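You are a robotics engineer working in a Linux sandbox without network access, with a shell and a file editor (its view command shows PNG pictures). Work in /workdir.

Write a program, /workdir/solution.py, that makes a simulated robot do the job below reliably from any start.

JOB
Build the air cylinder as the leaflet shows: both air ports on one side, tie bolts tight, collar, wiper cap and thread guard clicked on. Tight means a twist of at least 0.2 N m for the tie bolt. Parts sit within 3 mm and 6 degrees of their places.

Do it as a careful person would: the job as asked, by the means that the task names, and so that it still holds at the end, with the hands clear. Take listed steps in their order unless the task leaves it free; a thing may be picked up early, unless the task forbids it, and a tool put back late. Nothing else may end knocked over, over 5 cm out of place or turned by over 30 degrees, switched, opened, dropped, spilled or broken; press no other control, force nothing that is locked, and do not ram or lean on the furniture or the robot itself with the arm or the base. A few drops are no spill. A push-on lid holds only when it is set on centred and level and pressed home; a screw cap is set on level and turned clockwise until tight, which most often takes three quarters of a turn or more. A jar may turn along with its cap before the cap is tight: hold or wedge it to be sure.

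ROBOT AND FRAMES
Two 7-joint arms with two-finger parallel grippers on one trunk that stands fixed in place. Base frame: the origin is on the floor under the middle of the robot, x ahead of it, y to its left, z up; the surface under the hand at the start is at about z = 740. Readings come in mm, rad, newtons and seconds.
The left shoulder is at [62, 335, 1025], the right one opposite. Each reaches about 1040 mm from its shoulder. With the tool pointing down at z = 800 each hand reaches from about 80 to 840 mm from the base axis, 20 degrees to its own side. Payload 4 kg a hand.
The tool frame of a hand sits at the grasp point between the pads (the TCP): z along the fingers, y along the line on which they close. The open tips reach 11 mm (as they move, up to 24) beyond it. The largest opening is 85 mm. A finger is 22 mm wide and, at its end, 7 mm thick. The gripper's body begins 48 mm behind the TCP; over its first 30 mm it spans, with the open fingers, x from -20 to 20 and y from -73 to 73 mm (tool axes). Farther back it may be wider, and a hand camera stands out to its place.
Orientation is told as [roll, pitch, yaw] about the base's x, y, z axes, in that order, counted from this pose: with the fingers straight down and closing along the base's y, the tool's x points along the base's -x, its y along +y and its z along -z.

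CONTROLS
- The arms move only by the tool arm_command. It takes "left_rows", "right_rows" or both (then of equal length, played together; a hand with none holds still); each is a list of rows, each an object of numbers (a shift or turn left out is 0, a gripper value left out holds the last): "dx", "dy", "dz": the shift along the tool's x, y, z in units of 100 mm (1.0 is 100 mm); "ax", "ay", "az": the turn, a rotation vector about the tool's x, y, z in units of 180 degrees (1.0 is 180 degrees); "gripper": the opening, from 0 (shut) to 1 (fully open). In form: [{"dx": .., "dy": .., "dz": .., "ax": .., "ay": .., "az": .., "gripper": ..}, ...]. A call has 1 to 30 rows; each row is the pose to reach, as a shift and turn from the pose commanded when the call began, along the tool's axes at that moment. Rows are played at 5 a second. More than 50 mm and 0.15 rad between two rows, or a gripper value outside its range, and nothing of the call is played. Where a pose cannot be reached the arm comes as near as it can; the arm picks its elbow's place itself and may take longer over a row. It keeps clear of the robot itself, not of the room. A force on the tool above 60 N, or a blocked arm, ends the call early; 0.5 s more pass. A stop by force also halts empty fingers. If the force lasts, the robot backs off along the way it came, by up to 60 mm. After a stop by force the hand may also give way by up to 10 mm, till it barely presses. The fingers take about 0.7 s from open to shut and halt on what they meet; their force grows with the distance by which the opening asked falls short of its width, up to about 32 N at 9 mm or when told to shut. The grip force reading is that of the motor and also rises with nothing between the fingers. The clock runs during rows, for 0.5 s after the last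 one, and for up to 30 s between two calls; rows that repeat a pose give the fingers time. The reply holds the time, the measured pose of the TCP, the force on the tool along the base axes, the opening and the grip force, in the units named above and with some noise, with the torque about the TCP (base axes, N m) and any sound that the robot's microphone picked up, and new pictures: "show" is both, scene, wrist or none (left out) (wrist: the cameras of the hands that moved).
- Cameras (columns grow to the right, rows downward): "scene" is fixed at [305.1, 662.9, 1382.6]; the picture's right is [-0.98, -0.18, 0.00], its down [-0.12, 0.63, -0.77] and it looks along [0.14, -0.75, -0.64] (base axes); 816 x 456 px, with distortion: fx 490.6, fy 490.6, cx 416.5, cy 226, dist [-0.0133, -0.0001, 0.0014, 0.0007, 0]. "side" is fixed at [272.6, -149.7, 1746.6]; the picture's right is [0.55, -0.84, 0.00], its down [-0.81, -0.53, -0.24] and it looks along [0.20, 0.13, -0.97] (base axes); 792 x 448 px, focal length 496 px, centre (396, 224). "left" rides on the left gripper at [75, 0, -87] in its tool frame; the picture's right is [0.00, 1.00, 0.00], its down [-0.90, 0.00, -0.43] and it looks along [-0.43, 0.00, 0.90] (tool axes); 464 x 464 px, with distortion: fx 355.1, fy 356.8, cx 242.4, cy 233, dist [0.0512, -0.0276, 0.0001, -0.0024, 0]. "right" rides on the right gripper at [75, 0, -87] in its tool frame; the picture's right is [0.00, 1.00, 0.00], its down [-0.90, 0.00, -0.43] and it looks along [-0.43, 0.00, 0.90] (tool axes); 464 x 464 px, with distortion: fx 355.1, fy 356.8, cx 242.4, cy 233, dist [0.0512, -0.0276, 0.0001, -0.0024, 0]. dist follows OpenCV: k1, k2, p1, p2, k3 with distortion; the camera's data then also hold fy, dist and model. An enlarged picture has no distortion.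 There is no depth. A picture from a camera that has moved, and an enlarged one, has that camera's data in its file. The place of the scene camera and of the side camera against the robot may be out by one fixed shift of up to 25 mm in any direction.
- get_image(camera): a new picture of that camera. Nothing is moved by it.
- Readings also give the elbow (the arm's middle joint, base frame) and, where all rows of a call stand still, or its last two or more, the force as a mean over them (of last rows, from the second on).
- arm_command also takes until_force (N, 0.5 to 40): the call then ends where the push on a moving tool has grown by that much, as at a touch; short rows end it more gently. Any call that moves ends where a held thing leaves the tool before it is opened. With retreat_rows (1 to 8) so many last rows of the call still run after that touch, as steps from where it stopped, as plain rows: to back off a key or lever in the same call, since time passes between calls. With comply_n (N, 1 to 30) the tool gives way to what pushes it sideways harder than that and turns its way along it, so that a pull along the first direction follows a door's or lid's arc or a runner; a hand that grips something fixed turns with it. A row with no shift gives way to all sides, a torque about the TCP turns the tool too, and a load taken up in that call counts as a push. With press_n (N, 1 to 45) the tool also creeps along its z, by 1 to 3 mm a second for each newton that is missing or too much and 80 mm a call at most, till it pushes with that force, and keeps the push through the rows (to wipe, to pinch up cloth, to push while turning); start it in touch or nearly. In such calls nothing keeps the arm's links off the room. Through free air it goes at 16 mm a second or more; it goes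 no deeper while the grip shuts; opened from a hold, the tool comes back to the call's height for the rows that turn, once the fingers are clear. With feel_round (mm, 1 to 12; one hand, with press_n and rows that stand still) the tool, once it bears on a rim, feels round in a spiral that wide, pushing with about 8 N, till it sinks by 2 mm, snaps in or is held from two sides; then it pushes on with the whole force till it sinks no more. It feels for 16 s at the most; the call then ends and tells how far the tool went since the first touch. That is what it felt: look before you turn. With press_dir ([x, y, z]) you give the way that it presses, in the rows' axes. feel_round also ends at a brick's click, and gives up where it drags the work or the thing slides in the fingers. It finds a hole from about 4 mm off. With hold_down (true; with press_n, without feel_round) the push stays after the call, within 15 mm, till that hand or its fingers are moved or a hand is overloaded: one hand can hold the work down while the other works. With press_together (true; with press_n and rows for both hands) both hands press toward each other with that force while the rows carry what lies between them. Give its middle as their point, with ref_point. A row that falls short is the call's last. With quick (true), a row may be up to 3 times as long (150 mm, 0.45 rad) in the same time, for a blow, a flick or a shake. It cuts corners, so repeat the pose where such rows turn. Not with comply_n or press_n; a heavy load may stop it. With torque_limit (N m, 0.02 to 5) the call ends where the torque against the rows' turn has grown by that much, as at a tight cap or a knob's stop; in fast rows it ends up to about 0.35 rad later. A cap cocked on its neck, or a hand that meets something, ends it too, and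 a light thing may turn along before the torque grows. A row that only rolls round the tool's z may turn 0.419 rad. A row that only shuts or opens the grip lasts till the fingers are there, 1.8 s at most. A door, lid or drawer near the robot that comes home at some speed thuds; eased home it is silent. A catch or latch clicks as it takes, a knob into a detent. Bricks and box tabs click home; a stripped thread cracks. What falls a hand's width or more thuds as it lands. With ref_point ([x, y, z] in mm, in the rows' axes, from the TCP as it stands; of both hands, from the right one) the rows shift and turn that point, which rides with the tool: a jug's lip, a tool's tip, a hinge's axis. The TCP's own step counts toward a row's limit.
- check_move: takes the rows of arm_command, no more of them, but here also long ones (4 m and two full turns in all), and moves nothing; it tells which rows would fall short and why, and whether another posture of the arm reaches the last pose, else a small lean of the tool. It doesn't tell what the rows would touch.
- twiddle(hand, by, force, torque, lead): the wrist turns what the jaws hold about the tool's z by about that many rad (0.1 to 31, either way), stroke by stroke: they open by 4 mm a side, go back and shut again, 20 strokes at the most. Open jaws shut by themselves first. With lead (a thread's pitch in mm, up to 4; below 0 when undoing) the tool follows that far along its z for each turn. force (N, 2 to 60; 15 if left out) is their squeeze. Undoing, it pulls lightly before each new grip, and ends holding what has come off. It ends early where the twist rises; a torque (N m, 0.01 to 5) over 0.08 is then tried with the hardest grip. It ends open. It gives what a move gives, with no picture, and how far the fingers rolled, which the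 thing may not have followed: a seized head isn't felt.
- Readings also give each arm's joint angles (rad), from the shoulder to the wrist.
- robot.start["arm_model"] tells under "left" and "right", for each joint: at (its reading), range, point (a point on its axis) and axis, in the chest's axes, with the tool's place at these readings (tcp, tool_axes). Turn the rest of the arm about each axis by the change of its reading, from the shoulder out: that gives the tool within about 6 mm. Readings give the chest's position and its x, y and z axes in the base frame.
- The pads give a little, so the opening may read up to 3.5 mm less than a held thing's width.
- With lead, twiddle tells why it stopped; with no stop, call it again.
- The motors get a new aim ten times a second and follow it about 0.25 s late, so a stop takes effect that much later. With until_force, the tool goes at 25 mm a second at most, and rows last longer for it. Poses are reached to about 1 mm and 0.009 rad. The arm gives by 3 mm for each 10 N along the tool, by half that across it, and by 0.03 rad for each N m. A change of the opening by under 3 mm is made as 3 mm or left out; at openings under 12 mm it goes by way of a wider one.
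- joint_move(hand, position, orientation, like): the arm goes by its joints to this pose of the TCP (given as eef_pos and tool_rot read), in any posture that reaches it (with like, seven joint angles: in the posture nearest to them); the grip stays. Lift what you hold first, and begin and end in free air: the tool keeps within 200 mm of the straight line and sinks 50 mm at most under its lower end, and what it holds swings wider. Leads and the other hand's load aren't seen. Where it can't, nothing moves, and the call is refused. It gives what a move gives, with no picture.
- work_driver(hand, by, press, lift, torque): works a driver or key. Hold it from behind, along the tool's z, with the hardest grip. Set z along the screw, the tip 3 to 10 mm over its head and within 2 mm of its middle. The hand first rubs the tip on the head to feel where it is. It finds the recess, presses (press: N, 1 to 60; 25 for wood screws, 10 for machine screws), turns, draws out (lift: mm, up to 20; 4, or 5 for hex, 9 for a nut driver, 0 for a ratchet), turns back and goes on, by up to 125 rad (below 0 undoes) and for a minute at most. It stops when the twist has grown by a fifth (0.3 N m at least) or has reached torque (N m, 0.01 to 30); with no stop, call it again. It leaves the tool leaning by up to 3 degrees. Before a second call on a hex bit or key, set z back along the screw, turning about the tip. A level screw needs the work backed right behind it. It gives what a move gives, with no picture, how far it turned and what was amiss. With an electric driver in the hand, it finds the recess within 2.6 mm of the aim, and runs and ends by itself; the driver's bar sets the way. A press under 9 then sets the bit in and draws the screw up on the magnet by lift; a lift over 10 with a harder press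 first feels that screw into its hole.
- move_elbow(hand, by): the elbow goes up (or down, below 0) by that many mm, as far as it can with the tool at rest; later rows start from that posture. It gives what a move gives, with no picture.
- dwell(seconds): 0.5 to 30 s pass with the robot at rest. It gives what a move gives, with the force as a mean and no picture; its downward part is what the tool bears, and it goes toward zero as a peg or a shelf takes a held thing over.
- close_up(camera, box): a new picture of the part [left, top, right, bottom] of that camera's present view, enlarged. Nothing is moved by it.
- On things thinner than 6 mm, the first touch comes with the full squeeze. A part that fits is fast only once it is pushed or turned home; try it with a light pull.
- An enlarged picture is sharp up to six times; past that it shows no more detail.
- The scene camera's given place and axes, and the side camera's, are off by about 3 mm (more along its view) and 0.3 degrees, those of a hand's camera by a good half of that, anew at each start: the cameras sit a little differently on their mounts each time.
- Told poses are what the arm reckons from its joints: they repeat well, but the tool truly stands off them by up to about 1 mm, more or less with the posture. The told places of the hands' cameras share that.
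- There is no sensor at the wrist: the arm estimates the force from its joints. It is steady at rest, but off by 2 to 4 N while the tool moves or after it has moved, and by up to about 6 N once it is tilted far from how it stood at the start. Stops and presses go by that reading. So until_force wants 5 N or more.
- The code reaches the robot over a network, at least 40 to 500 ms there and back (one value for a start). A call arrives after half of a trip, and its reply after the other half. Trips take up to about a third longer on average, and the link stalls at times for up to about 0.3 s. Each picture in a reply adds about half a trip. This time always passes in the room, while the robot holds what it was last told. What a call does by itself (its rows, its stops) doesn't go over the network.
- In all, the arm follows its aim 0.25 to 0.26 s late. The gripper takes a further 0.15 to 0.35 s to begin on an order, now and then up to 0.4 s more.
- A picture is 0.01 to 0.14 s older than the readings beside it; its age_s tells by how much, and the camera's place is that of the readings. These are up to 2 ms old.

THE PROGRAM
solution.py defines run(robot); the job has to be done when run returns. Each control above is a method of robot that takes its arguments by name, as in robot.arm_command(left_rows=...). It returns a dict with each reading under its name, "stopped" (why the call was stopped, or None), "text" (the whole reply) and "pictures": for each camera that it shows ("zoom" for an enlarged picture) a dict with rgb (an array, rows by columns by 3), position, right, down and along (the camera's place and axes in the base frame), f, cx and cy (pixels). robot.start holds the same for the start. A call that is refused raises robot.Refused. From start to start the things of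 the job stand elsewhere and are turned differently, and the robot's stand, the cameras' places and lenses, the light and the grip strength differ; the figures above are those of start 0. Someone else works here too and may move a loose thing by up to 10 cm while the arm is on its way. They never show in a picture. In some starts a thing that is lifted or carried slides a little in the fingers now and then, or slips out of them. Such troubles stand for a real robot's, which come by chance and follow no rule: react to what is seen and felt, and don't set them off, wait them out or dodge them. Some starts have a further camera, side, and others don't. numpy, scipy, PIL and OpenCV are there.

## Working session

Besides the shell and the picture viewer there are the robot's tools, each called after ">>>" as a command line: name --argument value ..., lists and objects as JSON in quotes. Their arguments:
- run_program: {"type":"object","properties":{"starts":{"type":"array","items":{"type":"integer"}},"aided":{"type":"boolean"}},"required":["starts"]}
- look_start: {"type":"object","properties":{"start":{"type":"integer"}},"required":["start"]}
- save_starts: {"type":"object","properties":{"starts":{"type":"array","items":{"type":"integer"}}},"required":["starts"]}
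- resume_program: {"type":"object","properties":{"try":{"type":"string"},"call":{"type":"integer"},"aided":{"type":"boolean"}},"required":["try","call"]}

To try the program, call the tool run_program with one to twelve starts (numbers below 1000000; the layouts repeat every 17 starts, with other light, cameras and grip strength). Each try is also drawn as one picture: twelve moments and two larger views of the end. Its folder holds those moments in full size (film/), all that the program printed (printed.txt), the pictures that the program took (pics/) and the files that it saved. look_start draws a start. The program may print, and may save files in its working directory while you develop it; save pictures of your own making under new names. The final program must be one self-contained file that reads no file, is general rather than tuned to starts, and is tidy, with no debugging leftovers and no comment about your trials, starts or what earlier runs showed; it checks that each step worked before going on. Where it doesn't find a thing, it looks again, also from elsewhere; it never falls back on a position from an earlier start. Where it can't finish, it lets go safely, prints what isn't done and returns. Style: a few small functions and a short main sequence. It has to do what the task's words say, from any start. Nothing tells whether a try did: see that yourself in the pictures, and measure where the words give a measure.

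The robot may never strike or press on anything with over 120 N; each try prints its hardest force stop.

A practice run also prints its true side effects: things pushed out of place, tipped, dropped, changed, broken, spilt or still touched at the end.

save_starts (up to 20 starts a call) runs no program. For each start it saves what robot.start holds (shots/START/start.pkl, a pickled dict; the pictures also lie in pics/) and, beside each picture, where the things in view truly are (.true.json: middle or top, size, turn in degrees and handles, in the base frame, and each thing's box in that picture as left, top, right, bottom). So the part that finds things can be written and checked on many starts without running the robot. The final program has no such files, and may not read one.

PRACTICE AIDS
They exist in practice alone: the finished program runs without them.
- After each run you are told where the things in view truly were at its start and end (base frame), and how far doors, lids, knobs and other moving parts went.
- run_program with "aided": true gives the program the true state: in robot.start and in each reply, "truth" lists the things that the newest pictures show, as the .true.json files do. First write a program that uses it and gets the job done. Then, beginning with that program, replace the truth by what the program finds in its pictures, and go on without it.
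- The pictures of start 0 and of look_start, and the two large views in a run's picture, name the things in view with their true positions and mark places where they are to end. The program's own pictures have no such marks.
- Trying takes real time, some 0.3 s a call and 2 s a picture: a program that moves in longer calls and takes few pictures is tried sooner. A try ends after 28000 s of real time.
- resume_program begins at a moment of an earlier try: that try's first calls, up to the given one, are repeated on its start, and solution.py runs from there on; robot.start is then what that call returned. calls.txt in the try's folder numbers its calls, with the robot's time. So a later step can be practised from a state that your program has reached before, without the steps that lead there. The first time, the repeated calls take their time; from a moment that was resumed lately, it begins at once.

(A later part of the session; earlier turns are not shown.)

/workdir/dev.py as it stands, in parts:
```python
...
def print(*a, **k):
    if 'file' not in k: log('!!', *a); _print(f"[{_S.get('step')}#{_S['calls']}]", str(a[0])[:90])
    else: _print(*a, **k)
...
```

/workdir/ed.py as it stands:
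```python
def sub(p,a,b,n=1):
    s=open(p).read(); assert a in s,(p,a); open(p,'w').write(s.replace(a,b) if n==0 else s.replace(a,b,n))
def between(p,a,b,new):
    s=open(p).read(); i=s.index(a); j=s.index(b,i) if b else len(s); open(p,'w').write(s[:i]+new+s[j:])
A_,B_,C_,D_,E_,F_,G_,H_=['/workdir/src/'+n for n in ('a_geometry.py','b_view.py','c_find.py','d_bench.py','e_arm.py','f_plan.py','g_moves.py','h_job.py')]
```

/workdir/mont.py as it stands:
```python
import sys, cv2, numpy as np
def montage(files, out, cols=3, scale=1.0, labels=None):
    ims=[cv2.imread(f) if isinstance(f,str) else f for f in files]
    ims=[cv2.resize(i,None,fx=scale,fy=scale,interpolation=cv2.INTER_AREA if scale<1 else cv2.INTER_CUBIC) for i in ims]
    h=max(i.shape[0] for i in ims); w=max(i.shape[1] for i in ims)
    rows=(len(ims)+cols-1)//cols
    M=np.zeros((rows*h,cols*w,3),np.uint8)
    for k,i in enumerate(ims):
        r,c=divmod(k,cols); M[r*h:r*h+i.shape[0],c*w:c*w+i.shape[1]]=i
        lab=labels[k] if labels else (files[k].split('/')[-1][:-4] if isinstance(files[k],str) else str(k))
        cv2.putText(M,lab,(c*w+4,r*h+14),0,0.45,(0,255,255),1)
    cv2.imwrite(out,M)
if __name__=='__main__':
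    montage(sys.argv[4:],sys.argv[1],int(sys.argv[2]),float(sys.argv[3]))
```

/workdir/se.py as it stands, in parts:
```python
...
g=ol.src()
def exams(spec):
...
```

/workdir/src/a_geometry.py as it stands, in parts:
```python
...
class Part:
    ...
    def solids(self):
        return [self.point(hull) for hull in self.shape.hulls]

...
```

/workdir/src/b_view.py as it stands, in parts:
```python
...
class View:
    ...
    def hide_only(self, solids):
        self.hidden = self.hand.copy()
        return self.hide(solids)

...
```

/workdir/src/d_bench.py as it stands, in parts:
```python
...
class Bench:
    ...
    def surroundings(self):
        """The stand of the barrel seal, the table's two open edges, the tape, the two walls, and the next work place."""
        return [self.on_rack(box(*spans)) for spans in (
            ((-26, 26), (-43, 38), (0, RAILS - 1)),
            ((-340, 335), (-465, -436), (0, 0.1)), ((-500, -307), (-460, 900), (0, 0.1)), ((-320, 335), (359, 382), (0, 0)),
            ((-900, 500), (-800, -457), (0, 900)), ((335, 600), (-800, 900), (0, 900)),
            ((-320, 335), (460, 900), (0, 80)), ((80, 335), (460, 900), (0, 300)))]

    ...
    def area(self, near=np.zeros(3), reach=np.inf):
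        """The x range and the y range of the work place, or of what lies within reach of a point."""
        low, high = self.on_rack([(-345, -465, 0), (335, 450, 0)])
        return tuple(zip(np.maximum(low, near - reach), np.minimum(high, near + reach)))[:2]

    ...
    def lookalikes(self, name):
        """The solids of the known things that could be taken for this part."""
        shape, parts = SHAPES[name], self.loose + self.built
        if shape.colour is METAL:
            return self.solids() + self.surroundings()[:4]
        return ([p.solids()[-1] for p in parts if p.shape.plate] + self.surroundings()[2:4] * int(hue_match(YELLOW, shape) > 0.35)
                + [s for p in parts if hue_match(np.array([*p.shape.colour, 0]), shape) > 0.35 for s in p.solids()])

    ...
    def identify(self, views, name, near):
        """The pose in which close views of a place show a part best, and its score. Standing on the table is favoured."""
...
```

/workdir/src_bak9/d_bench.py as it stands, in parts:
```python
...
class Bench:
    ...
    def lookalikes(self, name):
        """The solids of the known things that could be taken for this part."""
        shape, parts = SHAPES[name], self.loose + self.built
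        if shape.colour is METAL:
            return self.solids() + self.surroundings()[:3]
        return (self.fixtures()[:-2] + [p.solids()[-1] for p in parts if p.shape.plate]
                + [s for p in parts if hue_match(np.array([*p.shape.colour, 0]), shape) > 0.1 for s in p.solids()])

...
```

```bash
cd /workdir && cat ol.py | head -30; cat t42.py; cat > t47.py <<'E'
from se import *
B=g['Bench']; old=B.lookalikes
for n in (3,4):
    def la(self,name,n=n):
        if g['SHAPES'][name].colour is g['METAL']: return self.solids()+self.surroundings()[:n]
        return old(self,name)
    B.lookalikes=la
    for r,e,vs,b in exams('063_203:455:465'):
        s,p=b.identify(vs,e['name'],e['near']); print(n,round(s,2),p.at,p.Q[:,2])
        views=[v.hide_only(b.lookalikes(e['name'])) for v in vs]
        G=g['long_guesses'](views,e['name'],b.area(e['near'],170))
        for sc,p in sorted(G,key=lambda t:-t[0])[:8]: print('   ',round(sc,1),p.at.round(),p.Q[:,2].round(2))
        for sc,p in g['settled'](views,G)[:5]: print('   s',round(sc,2),p.at.round(),p.Q[:,2].round(2))
E
python3 t47.py
```

```text
# offline helpers
import json,glob,os,time,numpy as np,cv2
from mont import montage
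from lay import truth
np.set_printoptions(precision=2,suppress=True,linewidth=200)
def src(*names):
    g={}
    exec(compile(''.join(open(f).read() for f in sorted(glob.glob('src/*.py')) if not names or os.path.basename(f)[0] in names),'all','exec'),g); return g
def load(f):
    f=f.replace('.png','').replace('.json','')
    p={k:(np.array(v) if isinstance(v,list) else v) for k,v in json.load(open(f+'.json')).items()}
    p['rgb']=cv2.imread(f+'.png')[:,:,::-1].copy(); return p
def surveys():
    for d in sorted(glob.glob('runs/025_*')+glob.glob('runs/026_*')):
        s=int(d.split('start')[1]); yield s,[load(f) for f in sorted(glob.glob(d+'/pics/*.png')) if '/000_' not in f]
NAMES={'cylinder base':'base','cylinder barrel':'barrel','cylinder head':'head'}
def true_parts(s):
    out=[]
    for t in truth(s%17):
        n=NAMES.get(t['name'],t['name']); c=np.array([*t['centre'][:2],t['foot_top_z'][0]],float); a=np.radians(t['yaw'])
        if n in('base','head'):
            out.append((n,c,a,t))
        else: out.append((n,c,a,t))
    return out
def draw(v,items,s=1.5):
    im=cv2.resize(v.told['rgb'][:,:,::-1],None,fx=s,fy=s,interpolation=cv2.INTER_CUBIC)
    for S,c,Q,col in items:
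        P,uv,n=v.outline(S,np.array(c,float),Q)
        for u in uv: cv2.circle(im,tuple(np.round(((u+0.5)*s-0.5)*8).astype(int)),7,col,-1,cv2.LINE_AA,3)
    return im
# hint regression for coloured parts
import sys,glob,re,ol
from t36 import *
from multiprocessing import Pool
def hand(p):
    axes=np.array([p['right'],p['down'],p['along']]).T; R=axes@OPTICS; at=p['position']-R@CAMERA
    return [at+s@R.T for s in gripper(85,tip(85)+1)[:11]]
def cases():
    out=[]
    for d in sorted(glob.glob('runs/0[4-6]*')):
        try: D=pickle.load(open(d+'/dev.pkl','rb'))
        except Exception: continue
        if not D.get('exams') or not D.get('states'): continue
        calls=[int(m) for m in re.findall(r'#(\d+) get_image',open(d+'/log.txt').read())]
        fs=sorted([f for f in glob.glob(d+'/pics/*.png') if 'zoom' not in f and '/000_' not in f],key=lambda f:int(f.split('/')[-1].split('_')[0]))
        if len(fs)!=len(calls) or len(calls)%6: continue
        corr=[a[0] for a in list(D['states'].values())[-1]['arms']]
        for k in range(0,len(calls),6):
            lo,hi=calls[k+5],calls[k+6] if k+6<len(calls) else 1e9
            es=[e for e in D['exams'] if lo<e['call']<hi and e['name'] not in LONG and SHAPES[e['name']].colour is not METAL]
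            if not es: continue
            name=es[0]['name']; good=[e for e in es if e['name']==name and e['score']>0.36]
            truth=Part(name,*good[0]['part']).middle if good else None
            if d.endswith('063_start200') and name=='collar': truth=np.array([508,-3,780.]) if lo<1100 else None
            if d.endswith('063_start204') and name=='collar': truth=np.array([480,90,785.]) if lo<1000 else None
            if truth is not None: out.append((d,fs[k:k+6],corr,name,truth,es[0]['bench'],lo))
    return out
def one(c):
    d,fs,corr,name,truth,bench,lo=c
    b=Bench(); b.rack,b.leaflet=bench[:2]; b.loose,b.built=[[Part(*t) for t in L] for L in bench[2:]]
    vs=[View(p,np.array(corr['right' in f.split('/')[-1]])).hide_hand(hand(p)) for f,p in ((f,ol.load(f)) for f in fs)]
    H=b.hints(vs,name); ds=[int(gap(h,truth)) for h in H]
    return d[5:],lo,name,truth.round(),ds,next((i for i,x in enumerate(ds) if x<45),9),[h.round() for h in H]
if __name__=='__main__':
    import os
    if not os.path.exists('/tmp/cases.pkl'): pickle.dump(cases(),open('/tmp/cases.pkl','wb'))
    C=pickle.load(open('/tmp/cases.pkl','rb')); R=Pool(2).map(one,C)
    for r in R:
        if r[5]>0: print(*r)
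    print(len(R),np.bincount([r[5] for r in R]))
3 0.43 [466.39 174.78 767.47] [ 0.02  0.99 -0.13]
    55.8 [467. 173. 767.] [ 0.02  0.99 -0.12]
    42.0 [465. 158. 769.] [ 0.03  0.99 -0.13]
    41.1 [467. 175. 766.] [ 0.05  1.   -0.09]
    38.7 [466. 171. 766.] [ 0.05  1.   -0.09]
    35.5 [467. 162. 766.] [ 0.03  1.   -0.09]
    34.3 [465. 157. 767.] [ 0.02  0.99 -0.11]
    32.0 [470. 157. 767.] [ 0.   1.  -0.1]
    31.7 [463. 151. 771.] [ 0.05  0.99 -0.14]
   s 0.43 [466. 175. 767.] [ 0.02  0.99 -0.13]
   s 0.43 [466. 175. 768.] [ 0.02  0.99 -0.13]
   s 0.42 [466. 175. 767.] [ 0.02  0.99 -0.13]
   s 0.42 [466. 175. 767.] [ 0.02  0.99 -0.13]
   s 0.42 [466. 175. 767.] [ 0.02  0.99 -0.13]
4 0.16 [465.09 159.11 770.73] [ 0.03  0.99 -0.13]
    34.8 [465. 158. 769.] [ 0.03  0.99 -0.13]
    31.6 [467. 162. 766.] [ 0.03  1.   -0.09]
    30.0 [465. 157. 767.] [ 0.02  0.99 -0.11]
    27.9 [469. 152. 770.] [ 0.01  0.99 -0.14]
    26.6 [470. 157. 767.] [ 0.   1.  -0.1]
    25.8 [461. 147. 767.] [ 0.07  0.99 -0.09]
    24.7 [493. 188. 797.] [-0.11  0.95 -0.3 ]
    24.6 [488. 175. 768.] [-0.06  0.99 -0.12]
   s 0.16 [465. 159. 771.] [ 0.03  0.99 -0.13]
   s 0.15 [465. 159. 770.] [ 0.03  0.99 -0.12]
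   s 0.15 [466. 159. 769.] [ 0.03  0.99 -0.12]
   s 0.15 [465. 158. 769.] [ 0.03  0.99 -0.12]
   s 0.13 [459. 142. 773.] [ 0.07  0.99 -0.13]
```

```bash
cd /workdir && python3 - <<'E'
from ed import *
sub('src/d_bench.py',"return self.solids() + self.surroundings()[:4]","return self.solids() + self.surroundings()[:3]",1)
E
time python3 t43.py '0[4-6][0-6]' metal; cat src/a_geometry.py
```

```text
063_203 916 head 0.29 -> 0.67 False [ 584. -208.  759.] [ 582. -211.  759.] [ 0. -0. -1.]
065_203 101 head 0.24 -> 0.42 True [438. -23. 780.] [438. -23. 780.] [ 0.71 -0.7   0.  ]
93 82 0.005778778794864344
"""Assembles the air cylinder of the leaflet with two arms and their hand cameras.

Parts are found and measured by fitting their known outlines to the pictures. Grasps and paths
are chosen against a height map of the bench. Lengths are in mm, angles in rad; a pose is a
point and a rotation matrix, and the point of a part is the middle of its underside.
"""
from dataclasses import dataclass, replace
from functools import lru_cache
from itertools import product

import cv2
import numpy as np
from scipy.optimize import least_squares
from scipy.spatial.transform import Rotation

TABLE = 740.0
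LEVEL = np.eye(3)
UP = np.array([0.0, 0.0, 1.0])
DOWN = np.diag([-1.0, 1.0, -1.0])
SPINS = np.radians(np.arange(0, 360, 15))


class Trouble(Exception):
    """A step did not work out."""


# ---------------------------------------------------------------- geometry

def turn(vector):
    return Rotation.from_rotvec(vector).as_matrix()


def rz(angle):
    c, s = np.cos(angle), np.sin(angle)
    return np.array([[c, -s, 0], [s, c, 0], [0, 0, 1]])


def ry(angle):
    c, s = np.cos(angle), np.sin(angle)
    return np.array([[c, 0, s], [0, 1, 0], [-s, 0, c]])


def tool(yaw, lean=0.0):
    """Fingers down, leaning about their closing line so that the camera comes lower."""
    return rz(yaw) @ ry(-lean) @ DOWN


def unit(v):
    return v / (np.linalg.norm(v, axis=-1, keepdims=True) + 1e-9)


def gap(a, b):
    """Distance as seen from above."""
    return np.linalg.norm((np.asarray(a) - b)[..., :2], axis=-1)


def within(area, P):
    """Whether points lie over an area, given as its x range and its y range."""
    low, high = np.transpose(area)
    return ((P[..., :2] > low) & (P[..., :2] < high)).all(-1)


def heading(Q):
    return np.arctan2(Q[1, 0], Q[0, 0])


def tilt(Q):
    return np.arccos(np.clip(Q[2, 2], -1, 1))


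def along(axis):
    """A frame with this z axis and a level y axis."""
    return rz(np.arctan2(axis[1], axis[0])) @ ry(np.arccos(np.clip(unit(axis)[2], -1, 1)))


def circle(r, z=0.0, n=16):
    a = np.linspace(0, 2 * np.pi, n, endpoint=False)
    return np.c_[r * np.cos(a), r * np.sin(a), np.full(n, z)]


def drum(r, low, high):
    return np.vstack([circle(r, low), circle(r, high)])


def box(xs, ys, zs, step=np.inf):
    """Corners of a box, or points about `step` apart on its faces."""
    axes = [np.linspace(a, b, max(2, int(np.ceil(abs(b - a) / step)) + 1)) for a, b in (xs, ys, zs)]
    P = np.array(list(product(*axes)))
    return P[((P == P.min(0)) | (P == P.max(0))).any(1)]


# ---------------------------------------------------------------- the parts

class Shape:
    """A turned profile (radius, height), on a square plate with four bolt holes if `plate` is its top."""

    def __init__(self, profile, face, colour, hulls=None, plate=None, light=None):
        self.profile, self.plate = np.array(profile, float), plate
        self.radius, self.height = self.profile.max(0)
        self.face, self.colour, self.light = face, colour, light or (-0.5 if colour is METAL else -1.2, 9)
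        self.hulls = hulls or [drum(self.radius, 0, self.height)]
        self.middle = self.height / 2 * UP
        self.reversible = {(r, round(self.height - z, 1)) for r, z in profile} == {(r, round(z, 1)) for r, z in profile}
        section = np.zeros((int(self.height * 10) + 3, int(self.radius * 10) + 3), np.uint8)
        cv2.fillPoly(section, [np.round(self.profile * 10).astype(np.int32)], 1)
        self.section = cv2.erode(section, np.ones((3, 3)))

    def edges(self, eye, on_side=False):
        """Points and tangents of the edges seen from `eye`, in the part's own frame; of a plate's sides only if asked."""
        curves = []

        def hoop(r, z, middle=(0, 0, 0)):
            P = circle(r, z, int(16 + 2.5 * r))
            curves.append((P + middle, unit(np.cross(UP, P))))

        def line(a, b):
            steps = np.linspace(0, 1, int(np.linalg.norm(b - a) / 2) + 3)[1:-1, None]
            curves.append((a + steps * (b - a), 0 * steps + unit(b - a)))

        above = eye[2] > self.middle[2]
        face, back = (self.plate, SPIGOT) if above else (SPIGOT, self.plate)
        profile = np.array([(r, z) for r, z in self.profile if not self.plate or (z >= face if above else z <= face)])
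        for (r, z), (r2, z2) in zip(profile, np.roll(profile, -1, 0)):
            if r > 0:
                hoop(r, z)
            if r == r2 and z2 > z + 2 and gap(eye, 0) > r > 0:
                for side in (-1, 1):
                    Q = rz(np.arctan2(eye[1], eye[0]) + side * np.arccos(r / gap(eye, 0)))
                    line(Q @ [r, 0, z], Q @ [r, 0, z2])
        for k in range(4 if self.plate else 0):
            Q = rz(k * np.pi / 2)
            line(Q @ [39.8, -39.8, face], Q @ [39.8, 39.8, face])
            for r, z in ((4.7, face), (3.2, face - 1.5)) if above else [(3.2, face)]:
                hoop(r, z, Q @ HOLE)
            if on_side and eye @ Q[:, 0] > 40:
                corners = np.c_[[39.8] * 4, [-39.8, -39.8, 39.8, 39.8], [face, back, back, face]] @ Q.T
                for a, b in zip(corners, corners[1:]):
                    line(a, b)
        P, T = map(np.vstack, zip(*curves))
        steps = np.geomspace(0.4, max(self.height, 2 * self.radius), 50)[:, None]
        X = P[:, None] + unit(eye - P)[:, None] * steps
        i, j = np.round(X[..., 2] * 10).astype(int), np.round(gap(X, 0) * 10).astype(int)
        inside = (i >= 0) & (i < self.section.shape[0]) & (j < self.section.shape[1])
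        seen = ~(self.section[i * inside, j * inside] * inside).any(1)
        return P[seen], T[seen]


def ring(outer, bore, height, colour, bevel=1.0, bore_bevel=1.0, **looks):
    a, b, c, d = bore / 2, outer / 2, bore_bevel, bevel
    profile = [(a + c, 0), (b - d, 0), (b, d), (b, height - d), (b - d, height), (a + c, height), (a, height - c), (a, c)]
    return Shape(profile, (a, b, height - 0.5), colour, **looks)


HOLE = np.array([30.0, 30.0, 0.0])
SPIGOT = 6  # how far the head reaches below its plate
METAL = (0.02, -0.03)
KNOB = Shape([(0, 133), (7.2, 133), (7.2, 147), (12.65, 147), (12.65, 159.1), (11.45, 160.2), (0, 160.2)],
             (0, 11.4, 160), METAL, hulls=[drum(12.7, 133, 160.2)], light=(-9, 0.3))
THREAD = Shape([(0, 0), (2.9, 0.2), (2.95, 16), (3, 133), (0, 133)], (0, 3, 16), METAL)  # its two ends, without the flanks
STUB = Shape([(0, 0), (3, 0), (3, 11), (0, 11)], (0, 3, 11), METAL)
# face: inner radius, outer radius and height of what shows from above; colour: log red/green, log blue/green;
# light: the range of its log brightness against the bench.
SHAPES = {
    'base': Shape([(0, 34), (24.6, 34), (24.6, 38.8), (23.4, 40), (12, 40), (12, 44), (11, 45), (9.7, 45), (8.5, 43.8),
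                   (8.5, 21), (0, 21)], (26, 38, 34), METAL, plate=34,
                  hulls=[box((-40, 40), (-60, 60), (0, 10), 12), box((-40, 40), (-40, 40), (0, 34)), drum(25, 34, 40),
                         drum(12, 40, 45), box((40, 56), (-8, 8), (12, 30))]),
    'barrel seal': ring(57, 50, 4, (0.29, 0.42), 0.9, 1.1),
    'bumper ring': ring(40, 25, 8, (0.32, -0.65)),
    'piston rod': Shape([(0, 0), (7, 0), (8, 1), (8, 24), (24, 24), (24, 28.5), (23.5, 29), (12, 29), (12, 64),
                         (10.5, 65.5), (8, 65.5), (8, 159.5), (5.8, 161), (5.8, 175), (4.8, 176), (0, 176)],
                        (13, 24, 28), METAL, hulls=[drum(24, 24, 29), drum(12, 0, 65), drum(8, 65, 160), drum(6, 160, 176)]),
    'piston seal': Shape([(13.5, 0), (15, 0), (16.8, 2), (24, 0), (24.4, 0.8), (23, 4.5), (24.4, 8.2), (24, 9), (16.8, 7),
                          (15, 9), (13.5, 9), (12.5, 8), (12.5, 1)], (12.5, 24.4, 8.5), (-0.44, 0.37)),
    'guide ring': ring(48.8, 25, 10, METAL, 0.9),
    'magnet ring': ring(47, 25, 8, (0.29, -0.16), light=(-0.7, 0.35)),
    'piston disc': ring(48.3, 16.8, 8, METAL, 1.1),
    'collar': ring(28, 16.8, 11, (0.17, -0.56), 0.8),
    'barrel': ring(57, 50, 96, METAL, 0.2, 1.4),
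    'stepped seal': Shape([(20.5, 0), (23, 0), (24.5, 1.5), (24.5, 6), (28.5, 6), (28.5, 8.5), (28, 9), (21.5, 9),
                           (20.5, 8)], (20.5, 28.5, 8.5), (-0.57, -0.37)),
    'head': Shape([(16.9, 26), (16.9, 37.7), (16.6, 38), (12.8, 38), (12, 37.2), (12, 18), (8.5, 18), (8.5, 0), (19.5, 0),
                   (20.3, 0.8), (20.3, SPIGOT), (16.9, SPIGOT)], (19, 38, 26), METAL, plate=26,
                  hulls=[box((-40, 40), (-40, 40), (0, 26), 12), drum(17, 26, 38), box((40, 56), (-8, 8), (6, 24))]),
    'tie bolt': Shape([(0, 0), (2.5, 0), (3, 0.5), (3, 16), (3, 133), *KNOB.profile[1:]], KNOB.face, METAL,
                      hulls=[drum(3, 0, 133), *KNOB.hulls], light=(-9, -0.1)),
    'guide bush': ring(23.2, 16.8, 26, (0.26, -0.4), 0.8, 0.8),
    'wiper cap': Shape([(15.5, 0), (16.2, 0.7), (16.2, 11), (14.2, 13), (8.4, 13), (8.4, 10), (13, 10), (13, 0)],
                       (8.4, 16, 12), (-0.65, -0.02)),
    'thread guard': Shape([(0, 15), (6, 15), (6, 0.8), (6.8, 0), (8.6, 0), (9.5, 0.9), (9.5, 16.2), (8, 17.7), (0, 17.7)],
                          (0, 9.4, 16.5), (0.9, 0.0)),
}


@dataclass(eq=False)
class Part:
    """A part and its pose; the x axis of the base and of the head points to the air port."""
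    name: str
    at: np.ndarray
    Q: np.ndarray

    @property
    def shape(self):
        return SHAPES[self.name]

    @property
    def upright(self):
        return tilt(self.Q) < 0.2

    @property
    def gauge(self):
        """The shape by which it is measured; of a standing bolt little shows but the knob."""
        return KNOB if self.name == 'tie bolt' and self.upright else self.shape

    @property
    def middle(self):
        return self.point(self.shape.middle)

    def point(self, local):
        return self.at + np.asarray(local, float) @ self.Q.T

    def solids(self):
        return [self.point(hull) for hull in self.shape.hulls]

    def raised(self, height):
        return Part(self.name, self.at + height * UP, self.Q)

    def reversed(self):
        """Its pose if the other end is taken for its underside."""
        return self.point(2 * self.shape.middle), self.Q @ DOWN

    def like(self, expected):
        """The part with that end for its underside that is expected to be it, if its two ends look alike."""
        flipped = self.shape.reversible and self.Q[:, 2] @ expected.Q[:, 2] < -0.5
        return Part(self.name, *self.reversed()) if flipped else self

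    def showpiece(self):
        """Points round that portion of the part by which it is measured."""
        if self.shape.plate:
            return self.point(box((-40, 40), (-40, 40), (self.shape.plate, self.shape.height)))
        return self.point(np.vstack(self.gauge.hulls))
real	6m52.539s
user	13m13.632s
sys	0m7.288s
```

```bash
cd /workdir && cat src/b_view.py src/e_arm.py
```

```text
# ---------------------------------------------------------------- pictures

def edge_field(image, blur):
    """Edge strength (0 to 1) with the direction of the edge's normal as a doubled complex angle."""
    soft = cv2.GaussianBlur(image, (0, 0), blur)
    g = cv2.Sobel(soft, -1, 1, 0) + 1j * cv2.Sobel(soft, -1, 0, 1)
    return (g * g).sum(2) / (np.linalg.norm(g, axis=2) + 20) ** 2


class View:
    """A picture with its camera.

    `hidden` marks the pixels that nearer things cover; `layers` are the pictures whose edges count.
    """

    def __init__(self, picture, correction=np.zeros(6), grey=None):
        self.told = picture
        axes = np.array([picture['right'], picture['down'], picture['along']]).T
        self.eye = picture['position'] + axes @ correction[:3]
        self.axes = axes @ turn(correction[3:] / 100)
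        self.focal = np.array([picture['f'], picture.get('fy', picture['f'])])
        self.centre = np.array([picture['cx'], picture['cy']])
        self.dist = np.array(picture.get('dist', np.zeros(5)), float)
        self.rgb = picture['rgb'].astype(np.float32)
        self.soft = cv2.GaussianBlur(self.rgb, (0, 0), 0.8)
        self.hidden, self.hand = np.zeros((2, *self.rgb.shape[:2]), np.uint8)
        self.grey = np.log(np.median(self.rgb[:len(self.rgb) * 2 // 3:4, ::4], (0, 1)) + 10) if grey is None else grey
        self.layers, self.fields, self.plans = [self.rgb], {}, {}

    def field(self, blur):
        if blur not in self.fields:
            self.fields[blur] = np.mean([edge_field(layer, blur) for layer in self.layers], 0)
        return self.fields[blur]

    def depth(self, P):
        return (P - self.eye) @ self.axes[:, 2]

    def project(self, P):
        d = (P - self.eye) @ self.axes
        x, y = np.moveaxis(np.clip(d[..., :2] / np.maximum(d[..., 2:], 1), -1.5, 1.5), -1, 0)
        k1, k2, p1, p2 = self.dist[:4]
        r2 = x * x + y * y
        s = 1 + k1 * r2 + k2 * r2 * r2 + 2 * p1 * y + 2 * p2 * x
        return np.stack([x * s + p2 * r2, y * s + p1 * r2], -1) * self.focal + self.centre

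    def ray(self, uv):
        xy = cv2.undistortPoints(((np.reshape(uv, (-1, 1, 2)) - self.centre) / self.focal), np.eye(3), self.dist)[:, 0]
        return unit(np.c_[xy, np.ones(len(xy))] @ self.axes.T)

    def hide(self, solids):
        for solid in solids:
            solid = solid[self.depth(solid) > 10]
            if len(solid) > 2:
                cv2.fillConvexPoly(self.hidden, cv2.convexHull(self.project(solid).astype(np.int32)), 1)
        return self

    def hide_hand(self, solids):
        """Hides the pads, and what is black where the rest of the hand may be."""
        light = np.log(self.soft + 10).max(2) - self.grey.max()
        self.hide(solids[4:]).hidden &= cv2.dilate((light < -0.55).astype(np.uint8), np.ones((9, 9)))
        self.hand = self.hide(solids[:4]).hidden.copy()
        return self

    def hide_only(self, solids):
        self.hidden = self.hand.copy()
        return self.hide(solids)

    def sample(self, image, uv, blank=0):
        """The image's nearest pixels; `blank` outside the picture and where it is hidden."""
        u, v = np.moveaxis(np.rint(uv).astype(int), -1, 0)
        height, width = self.hidden.shape
        cu, cv = u.clip(2, width - 3), v.clip(2, height - 3)
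        return np.where((cu == u) & (cv == v) & (self.hidden[cv, cu] == 0), image[cv, cu], blank)

    def shows(self, P):
        return self.sample(self.hidden, self.project(P), 1) == 0

    def tints(self, rgb):
        """Log red/green, log blue/green and log brightness, against the picture's median."""
        c = np.log(rgb + 10) - self.grey
        return np.stack([c[..., 0] - c[..., 1], c[..., 2] - c[..., 1], c.max(-1)], -1)

    def colours(self, P):
        """The tints at those of the points that are visible."""
        u, v = np.rint(self.project(P[self.shows(P)])).astype(int).T
        return self.tints(self.rgb[v, u]) if len(u) else np.zeros((1, 3))

    def plan(self, height, area, pixel):
        """The edge field of a level plane over `area` (x range, y range), as seen from straight above."""
        if height not in self.plans:
            x, y = np.meshgrid(np.arange(*area[0], pixel), np.arange(*area[1], pixel))
            uv = self.project(np.dstack([x, y, np.full(x.shape, height)])).astype(np.float32)
            image = cv2.remap(self.rgb, uv[..., 0], uv[..., 1], cv2.INTER_LINEAR)
            self.plans = {height: (x, y, uv, edge_field(image, 0.8))}
        return self.plans[height]

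    def outline(self, shape, at, Q):
        """The visible edge points of a shape, with their pixels and their normals in the picture."""
        P, T = shape.edges(np.linalg.solve(Q, self.eye - at), abs(Q[2, 2]) < 0.8)
        P, T = at + P @ Q.T, T @ Q.T
        P, T = P[self.shows(P)], T[self.shows(P)]
        uv = self.project(P)
        return P, uv, unit(self.project(P + 0.1 * T) - uv)[:, ::-1] * [-1, 1]

    def scores(self, outline, shifts, step, share=1):
        """How well an outline lies on edges after each of these shifts, which are `step` apart."""
        P, uv, normal = outline
        moves = np.stack([self.project(P + share * way) - uv for way in LEVEL])
        blur = round(max(0.7, 0.8 * step * self.focal[0] / self.depth(P).mean()), 1)
        return (self.sample(self.field(blur), uv + np.tensordot(shifts, moves, 1)) * (normal @ [1, -1j]) ** 2).real.mean(1)

    def search(self, shape, at, Q, reach, pivot=np.inf):
        """The best level shift of an outline within `reach`, and its score. A pivot height stays put."""
        P, *_ = outline = self.outline(shape, at, Q)
        if len(P) < 20:
            return at, 0.0
        step = max(0.3, 0.7 * self.depth(P).mean() / self.focal[0], reach / 25)
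        ticks = np.arange(-reach, reach + step / 2, step)
        shifts = np.array(list(product(ticks, ticks, [0])))
        scores = self.scores(outline, shifts, step, 1 - (P - at) @ Q[:, 2:] / pivot)
        return at + shifts[scores.argmax()], scores.max()

    def pull(self, uv, normal, spread):
        """How far along their normals the nearest edges lie from these pixels, and how clear they are."""
        d = np.arange(-np.ceil(3 * spread) - 1, np.ceil(3 * spread) + 1.1, 0.5)
        X = (uv[:, None] + normal[:, None] * d[:, None]).astype(np.float32)
        strips = cv2.remap(self.soft, X[..., 0], X[..., 1], cv2.INTER_LINEAR, borderMode=cv2.BORDER_REPLICATE)
        slope = np.linalg.norm(np.gradient(strips, d, axis=1), axis=2)
        bell = np.exp(-0.5 * (d / spread) ** 2)
        weight = slope * slope / (slope + 6) * bell + 1e-9
        return weight @ d / weight.sum(1), weight.sum(1) / (weight.sum(1) + 2 * bell.sum())

    def fit(self, shape, at, Q, reach, play, deep=0, frame=LEVEL):
        """The pose near a guess, also up to `deep` along the line of sight, and its score."""
        sight, fits = unit(at + Q[:, 2] * shape.face[2] - self.eye), []
        for d in np.arange(-deep, deep + 1, 1.5):
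            pose = self.search(shape, at + sight * d, Q, reach)[0], Q
            for spreads in ((6, 5, 4, 3, 3, 2), (2, 2, 1.5, 1.5, 1, 1, 1)):
                pose = refine([self], shape, *pose, play, spreads, frame)
            fits.append((*pose, self.search(shape, *pose, 0)[1]))
        return max(fits, key=lambda t: t[2] - 0.015 * gap(t[0], at))

    def in_sight(self, part):
        """The share of a part's edges that the picture can show."""
        return self.shows(part.point(part.gauge.edges((self.eye - part.at) @ part.Q)[0])).mean()


def refine(views, shape, at, Q, play, spreads, frame=LEVEL):
    """Settles an outline on the edges of the views. `play` is the expected error along the frame's axes and about them."""
    outlines = [(view, *view.outline(shape, at, Q)) for view in views]
    outlines = [(view, P, normal) for view, P, _, normal in outlines if len(P) >= 20]
    if not outlines:
        return at, Q
    x, stiffness, middle = np.zeros(6), (np.array(play) + 1e-6) ** -2.0, outlines[0][1].mean(0)
    for spread in spreads:
        A, b = np.diag(stiffness), -x * stiffness
        for view, P, normal in outlines:
            arms = (P - middle) @ turn(frame @ x[3:]).T
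            P = middle + frame @ x[:3] + arms
            uv = view.project(P)
            offset, weight = view.pull(uv, normal, spread)
            ways = [*frame.T, *(np.cross(axis, arms) for axis in frame.T)]
            J = np.array([((view.project(P + way / 1000) - uv) * normal).sum(1) * 1000 for way in ways])
            A, b = A + J * weight / 4 @ J.T, b + J * weight / 4 @ offset * 1.5
        x += np.linalg.solve(A, b)
    return middle + frame @ x[:3] + turn(frame @ x[3:]) @ (at - middle), turn(frame @ x[3:]) @ Q


# ---------------------------------------------------------------- the arms

CAMERA = np.array([75.0, 0.0, -87.0])
OPTICS = np.array([[0, 1, 0], [-0.9024, 0, -0.431], [-0.431, 0, 0.9024]])  # the camera's right, down and along
UPPER_ARM, FOREARM, WRIST, EASY_REACH = 420.8, 314.3, 309.5, 722
SHOULDER_TORQUE = 33.8  # N m, the most that leaves enough for lifting
OPEN = 85


def tip(opening):
    """How far the finger tips stand beyond the TCP."""
    return np.sqrt(57.15 ** 2 - (opening / 2 - 5.5) ** 2) - 32.25


def gripper(opening, end, step=np.inf, inset=0):
    """Solids of the hand in the tool frame, with the finger tips at `end`."""
    w = opening / 2
    finger = ((11, w + inset, w + 8, end - 14, end), (11, w + inset, w + 13, end - 38, end - 14),
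              (18, w + inset, w + 30, -48, end - 36), (18, 42, 50 + 0.55 * w, -66, -48), (18, 42, 66 + 0.17 * w, -96, -66))
    body = ((-20, 20), (-42, 42), (-103, -48)), ((-55, -27), (-18, 18), (-121, -85)), ((65, 99), (-15, 15), (-119, -85))
    wrist = box((30, 77), (-48, 48), (-165, -140), 2 * step), np.vstack([circle(r, z) for r, z in (
        (38, -103), (38, -140), (46, -170), (46, -220), (50, -290), (50, -360))])
    return ([box((-x, x), (side * a, side * b), (low, high), step) for x, a, b, low, high in finger for side in (-1, 1)]
            + [box(*spans, step) for spans in body] + list(wrist))


class Arm:
    """An arm with its gripper and camera.

    `load` is the part that it holds, in the tool frame, at the opening `hold`; `release` is the opening that lets it go;
    `source` is that part as it lay, with the pose in which it was gripped.
    """

    def __init__(self, robot, hand):
        self.robot, self.hand, side = robot, hand, 1 if hand == 'left' else -1
        self.shoulder = robot.start['chest position'] + np.array([60, 330 * side, 0])
        self.rest, self.other_rest = np.array([240, 330 * side, 1120]), np.array([240, -330 * side, 1120])
        self.signs = np.array([-side, 1, side, 1, side, 1, side])
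        self.lens, self.correction, self.grey = robot.start['pictures'][hand], np.zeros(6), None
        self.load, self.hold, self.release, self.source = None, 0, OPEN, None
        self.sounds, self.mishaps, self.mount = '', [], LEVEL
        self.read(robot.start)
        self.mount = self.poses(self.joints[None])[1][0].T @ self.R

    def read(self, reply, aim=None):
        """Takes in a reply. `aim` is the pose that was commanded, and is kept unless the tool has not got there."""
        self.at = np.array(reply[self.hand + '_eef_pos'])
        self.R = Rotation.from_euler('xyz', reply[self.hand + '_tool_rot']).as_matrix() @ DOWN
        self.aim = aim if aim and not reply['stopped'] and np.linalg.norm(aim[0] - self.at) < 2.5 else (self.at, self.R)
        self.joints, self.width = reply[self.hand + '_joint angles'] * self.signs, reply[self.hand + '_width']
        self.sounds += str(reply.get('heard', ''))
        if self.load and self.width < self.hold - 4:
            name = self.load.name
            self.grip(min(self.hold + 8, OPEN))
            raise Trouble(f'the {name} slipped out of the fingers')
        return reply['stopped'] or ''

    def poses(self, joints):
        """The tool poses for rows of joint angles."""
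        upper = Rotation.from_euler('ZYZ', joints[:, :3])
        fore = upper * Rotation.from_euler('Y', joints[:, 3:4])
        R = (fore * Rotation.from_euler('ZYZ', joints[:, 4:])).as_matrix() @ self.mount
        return self.shoulder + UPPER_ARM * upper.apply(UP) + FOREARM * fore.apply(UP) + WRIST * R[..., 2], R

    def posture(self, at, R):
        """The joint angles, elbow up, for one tool pose or for many."""
        d = at - WRIST * R[..., 2] - self.shoulder
        elbow = np.arccos(np.clip(((d * d).sum(-1) - UPPER_ARM ** 2 - FOREARM ** 2) / (2 * UPPER_ARM * FOREARM), -1, 1))
        swing = np.arctan2(d[..., 1], d[..., 0])
        lift = np.arctan2(gap(d, 0), d[..., 2]) - np.arctan2(FOREARM * np.sin(elbow), UPPER_ARM + FOREARM * np.cos(elbow))
        fore = Rotation.from_euler('ZY', np.stack([swing, lift + elbow], -1))
        wrist = (fore.inv() * Rotation.from_matrix(R @ self.mount.T)).as_euler('ZYZ')
        return np.concatenate([np.stack([swing, lift, 0 * lift, elbow], -1), wrist], -1)

    def forearm(self, at, R):
        """For many tool poses, points under the forearm and to the right of the elbow, which wanders if the wrist is straight."""
        joints = self.posture(at, R)
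        elbow = self.shoulder + UPPER_ARM * Rotation.from_euler('ZY', joints[:, :2]).apply(UP)
        beside = elbow + np.outer(np.where(joints[:, 5] < 0.45, 295, 115), [0, -1, 0])
        below = np.linspace(at - WRIST * R[..., 2], elbow, 12, axis=1)[:, :8, None] + [-58 * UP, *circle(41, -41, 8)]
        return np.hstack([beside[:, None], below.reshape(len(at), -1, 3)])

    def strain(self, at, R, weight=0):
        """Zero for a comfortable pose, more near the arm's limits or after a mishap there, infinite beyond the limits."""
        elbow, twist, bend, roll = np.moveaxis(abs(self.posture(at, R)[..., 3:]), -1, 0)
        wrist = at - WRIST * R[..., 2]
        apart = np.minimum(gap(at, self.other_rest), gap(wrist, self.other_rest))
        torque = (30.6 * gap(wrist, self.shoulder) + (10 + weight) * gap(at, self.shoulder)) / 1000
        room = np.array([elbow - 0.25, 2.5 - elbow, (2.8 - twist) / 3, (bend - 0.25) / 1.5, 1.97 - bend, (2.8 - roll) / 1.5,
                         apart / 300 - 0.7, (SHOULDER_TORQUE - torque) / 5])
        mishaps = sum((gap(at, place) < 40) & ((R * axes).sum((-2, -1)) > 2.85) for place, axes in self.mishaps)
        return np.where(room.min(0) > 0, 2 * np.maximum(0, 0.4 - room).sum(0) + mishaps, np.inf)

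    def mishap(self, text):
        """A trouble that may be due to the present pose, which is less liked from now on."""
        self.mishaps.append((self.at, self.R))
        return Trouble(text)

    def within_reach(self, at, R):
        """The orientation tipped, wrist toward the shoulder, until the arm reaches the place in it."""
        for _ in range(2):
            d = at - WRIST * R[..., 2] - self.shoulder
            axis, excess = np.cross(R[..., 2], unit(d)), np.linalg.norm(d, axis=-1) - EASY_REACH
            R = turn(axis * np.clip(excess / WRIST / (axis * axis).sum(-1), 0, 0.5)[..., None]) @ R
        return R

    def play(self, path, opening=None, **options):
        """Runs through tool poses, and returns why it stopped early, if it did."""
        for first in range(0, len(path), 30):
            rows, (start, axes) = [], self.aim
            for at, R in path[first:first + 30]:
                shift, spin = (at - start) @ axes / 100, Rotation.from_matrix(axes.T @ R).as_rotvec() / np.pi
                rows.append(dict(zip(('dx', 'dy', 'dz', 'ax', 'ay', 'az'), [*shift.tolist(), *spin.tolist()])))
            if opening is not None:
                rows[0]['gripper'] = min(float(opening) / OPEN, 1.0)
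            reply = self.robot.arm_command(**{self.hand + '_rows': rows}, **options)
            stopped = self.read(reply, (at, R))
            if stopped:
                return stopped
        return ''

    def move(self, at, R=None, step=40, touch=None, opening=None):
        """Goes straight to a pose. With `touch` (N) it stops on contact, and tells whether it did.

        The force reading wanders, so a contact far from the goal counts only when it is met twice.
        """
        R, met = self.aim[1] if R is None else R, np.inf
        for _ in range(5):
            start, axes = self.aim
            spin = Rotation.from_matrix(R @ axes.T).as_rotvec()
            n = int(max(np.linalg.norm(at - start) / step, np.linalg.norm(spin) / 0.14)) + 1
            path = [(start + (at - start) * k / n, turn(spin * k / n) @ axes) for k in [*range(1, n + 1), n]]
            stopped = self.play(path, opening, **({'until_force': touch} if touch else {}))
            short = np.linalg.norm(at - self.at)
            if touch and 'force' in stopped:
                if short < 9 or short > met - 4:
                    return True
                met = short
            elif stopped and 'held thing' not in stopped:
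                raise self.mishap(stopped)
            elif not stopped and (short < 2.5 or touch and short < 6):
                return short >= 2.5 and touch < 10
        raise self.mishap(f'the {self.hand} hand falls short of its goal')

    def jump(self, at, R, joints, splits=2):
        """Goes to a pose by the joints; in stages, and at last in straight steps, if the swing is refused."""
        try:
            stopped = self.read(self.robot.joint_move(
                hand=self.hand, position=at.tolist(), like=(joints * self.signs).tolist(),
                orientation=Rotation.from_matrix(R @ DOWN).as_euler('xyz').tolist()), (at, R))
        except self.robot.Refused:
            way = np.linspace(self.joints, joints, 5)[1:]
            poses = list(zip(*self.poses(way)))
            if splits:
                self.jump(*poses[1], way[1], splits - 1)
                return self.jump(at, R, joints, splits - 1)
            for pose in poses[:-1] + [(at, R)]:
                self.move(*pose)
            return
        if stopped and 'held thing' not in stopped:
            raise self.mishap(stopped)
        if stopped:
            self.jump(at, R, joints)

    def rise(self, height):
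        self.move(self.aim[0] + height * UP, step=8)

    def grip(self, opening):
        self.load = None
        self.play([self.aim] * 4, opening)

    def let_go(self):
        self.grip(self.release)
        self.rise(25)

    def press(self, force, **options):
        """Pushes straight down with a steady force."""
        self.play([self.aim] * 9, press_n=force, press_dir=(-UP @ self.R).tolist(), **options)
        self.aim = self.at, self.R

    def carry(self, part):
        """Takes note of where the held part is."""
        self.load = Part(part.name, (part.at - self.at) @ self.R, self.R.T @ part.Q)

    def held(self):
        return Part(self.load.name, self.at + self.R @ self.load.at, self.R @ self.load.Q)

    def solids(self):
        return [self.at + solid @ self.R.T for solid in gripper(self.width, tip(self.width) + 1)[:11]]

    def picture(self):
        return View(self.robot.get_image(camera=self.hand)['pictures'][self.hand], self.correction).hide_hand(self.solids())

    def zoom(self, points, margin):
        """An enlarged picture of these points and of so many mm round them."""
        d = ((points - self.at) @ self.R - CAMERA) @ OPTICS.T
        scale, side = self.lens['f'] / d[:, 2:].clip(20), len(self.lens['rgb']) - 1
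        uv = [self.lens['cx'], self.lens['cy']] + scale * d[:, :2]
        low, high = (uv - margin * scale).min(0).clip(0, side), (uv + margin * scale).max(0).clip(0, side)
        size = int(max(side / 6, *(high - low)))
        left, top = ((low + high - size) / 2).clip(0, side - size).astype(int).tolist()
        reply = self.robot.close_up(camera=self.hand, box=[left, top, left + size, top + size])
        return View(reply['pictures']['zoom'], self.correction, self.grey).hide_hand(self.solids())
```

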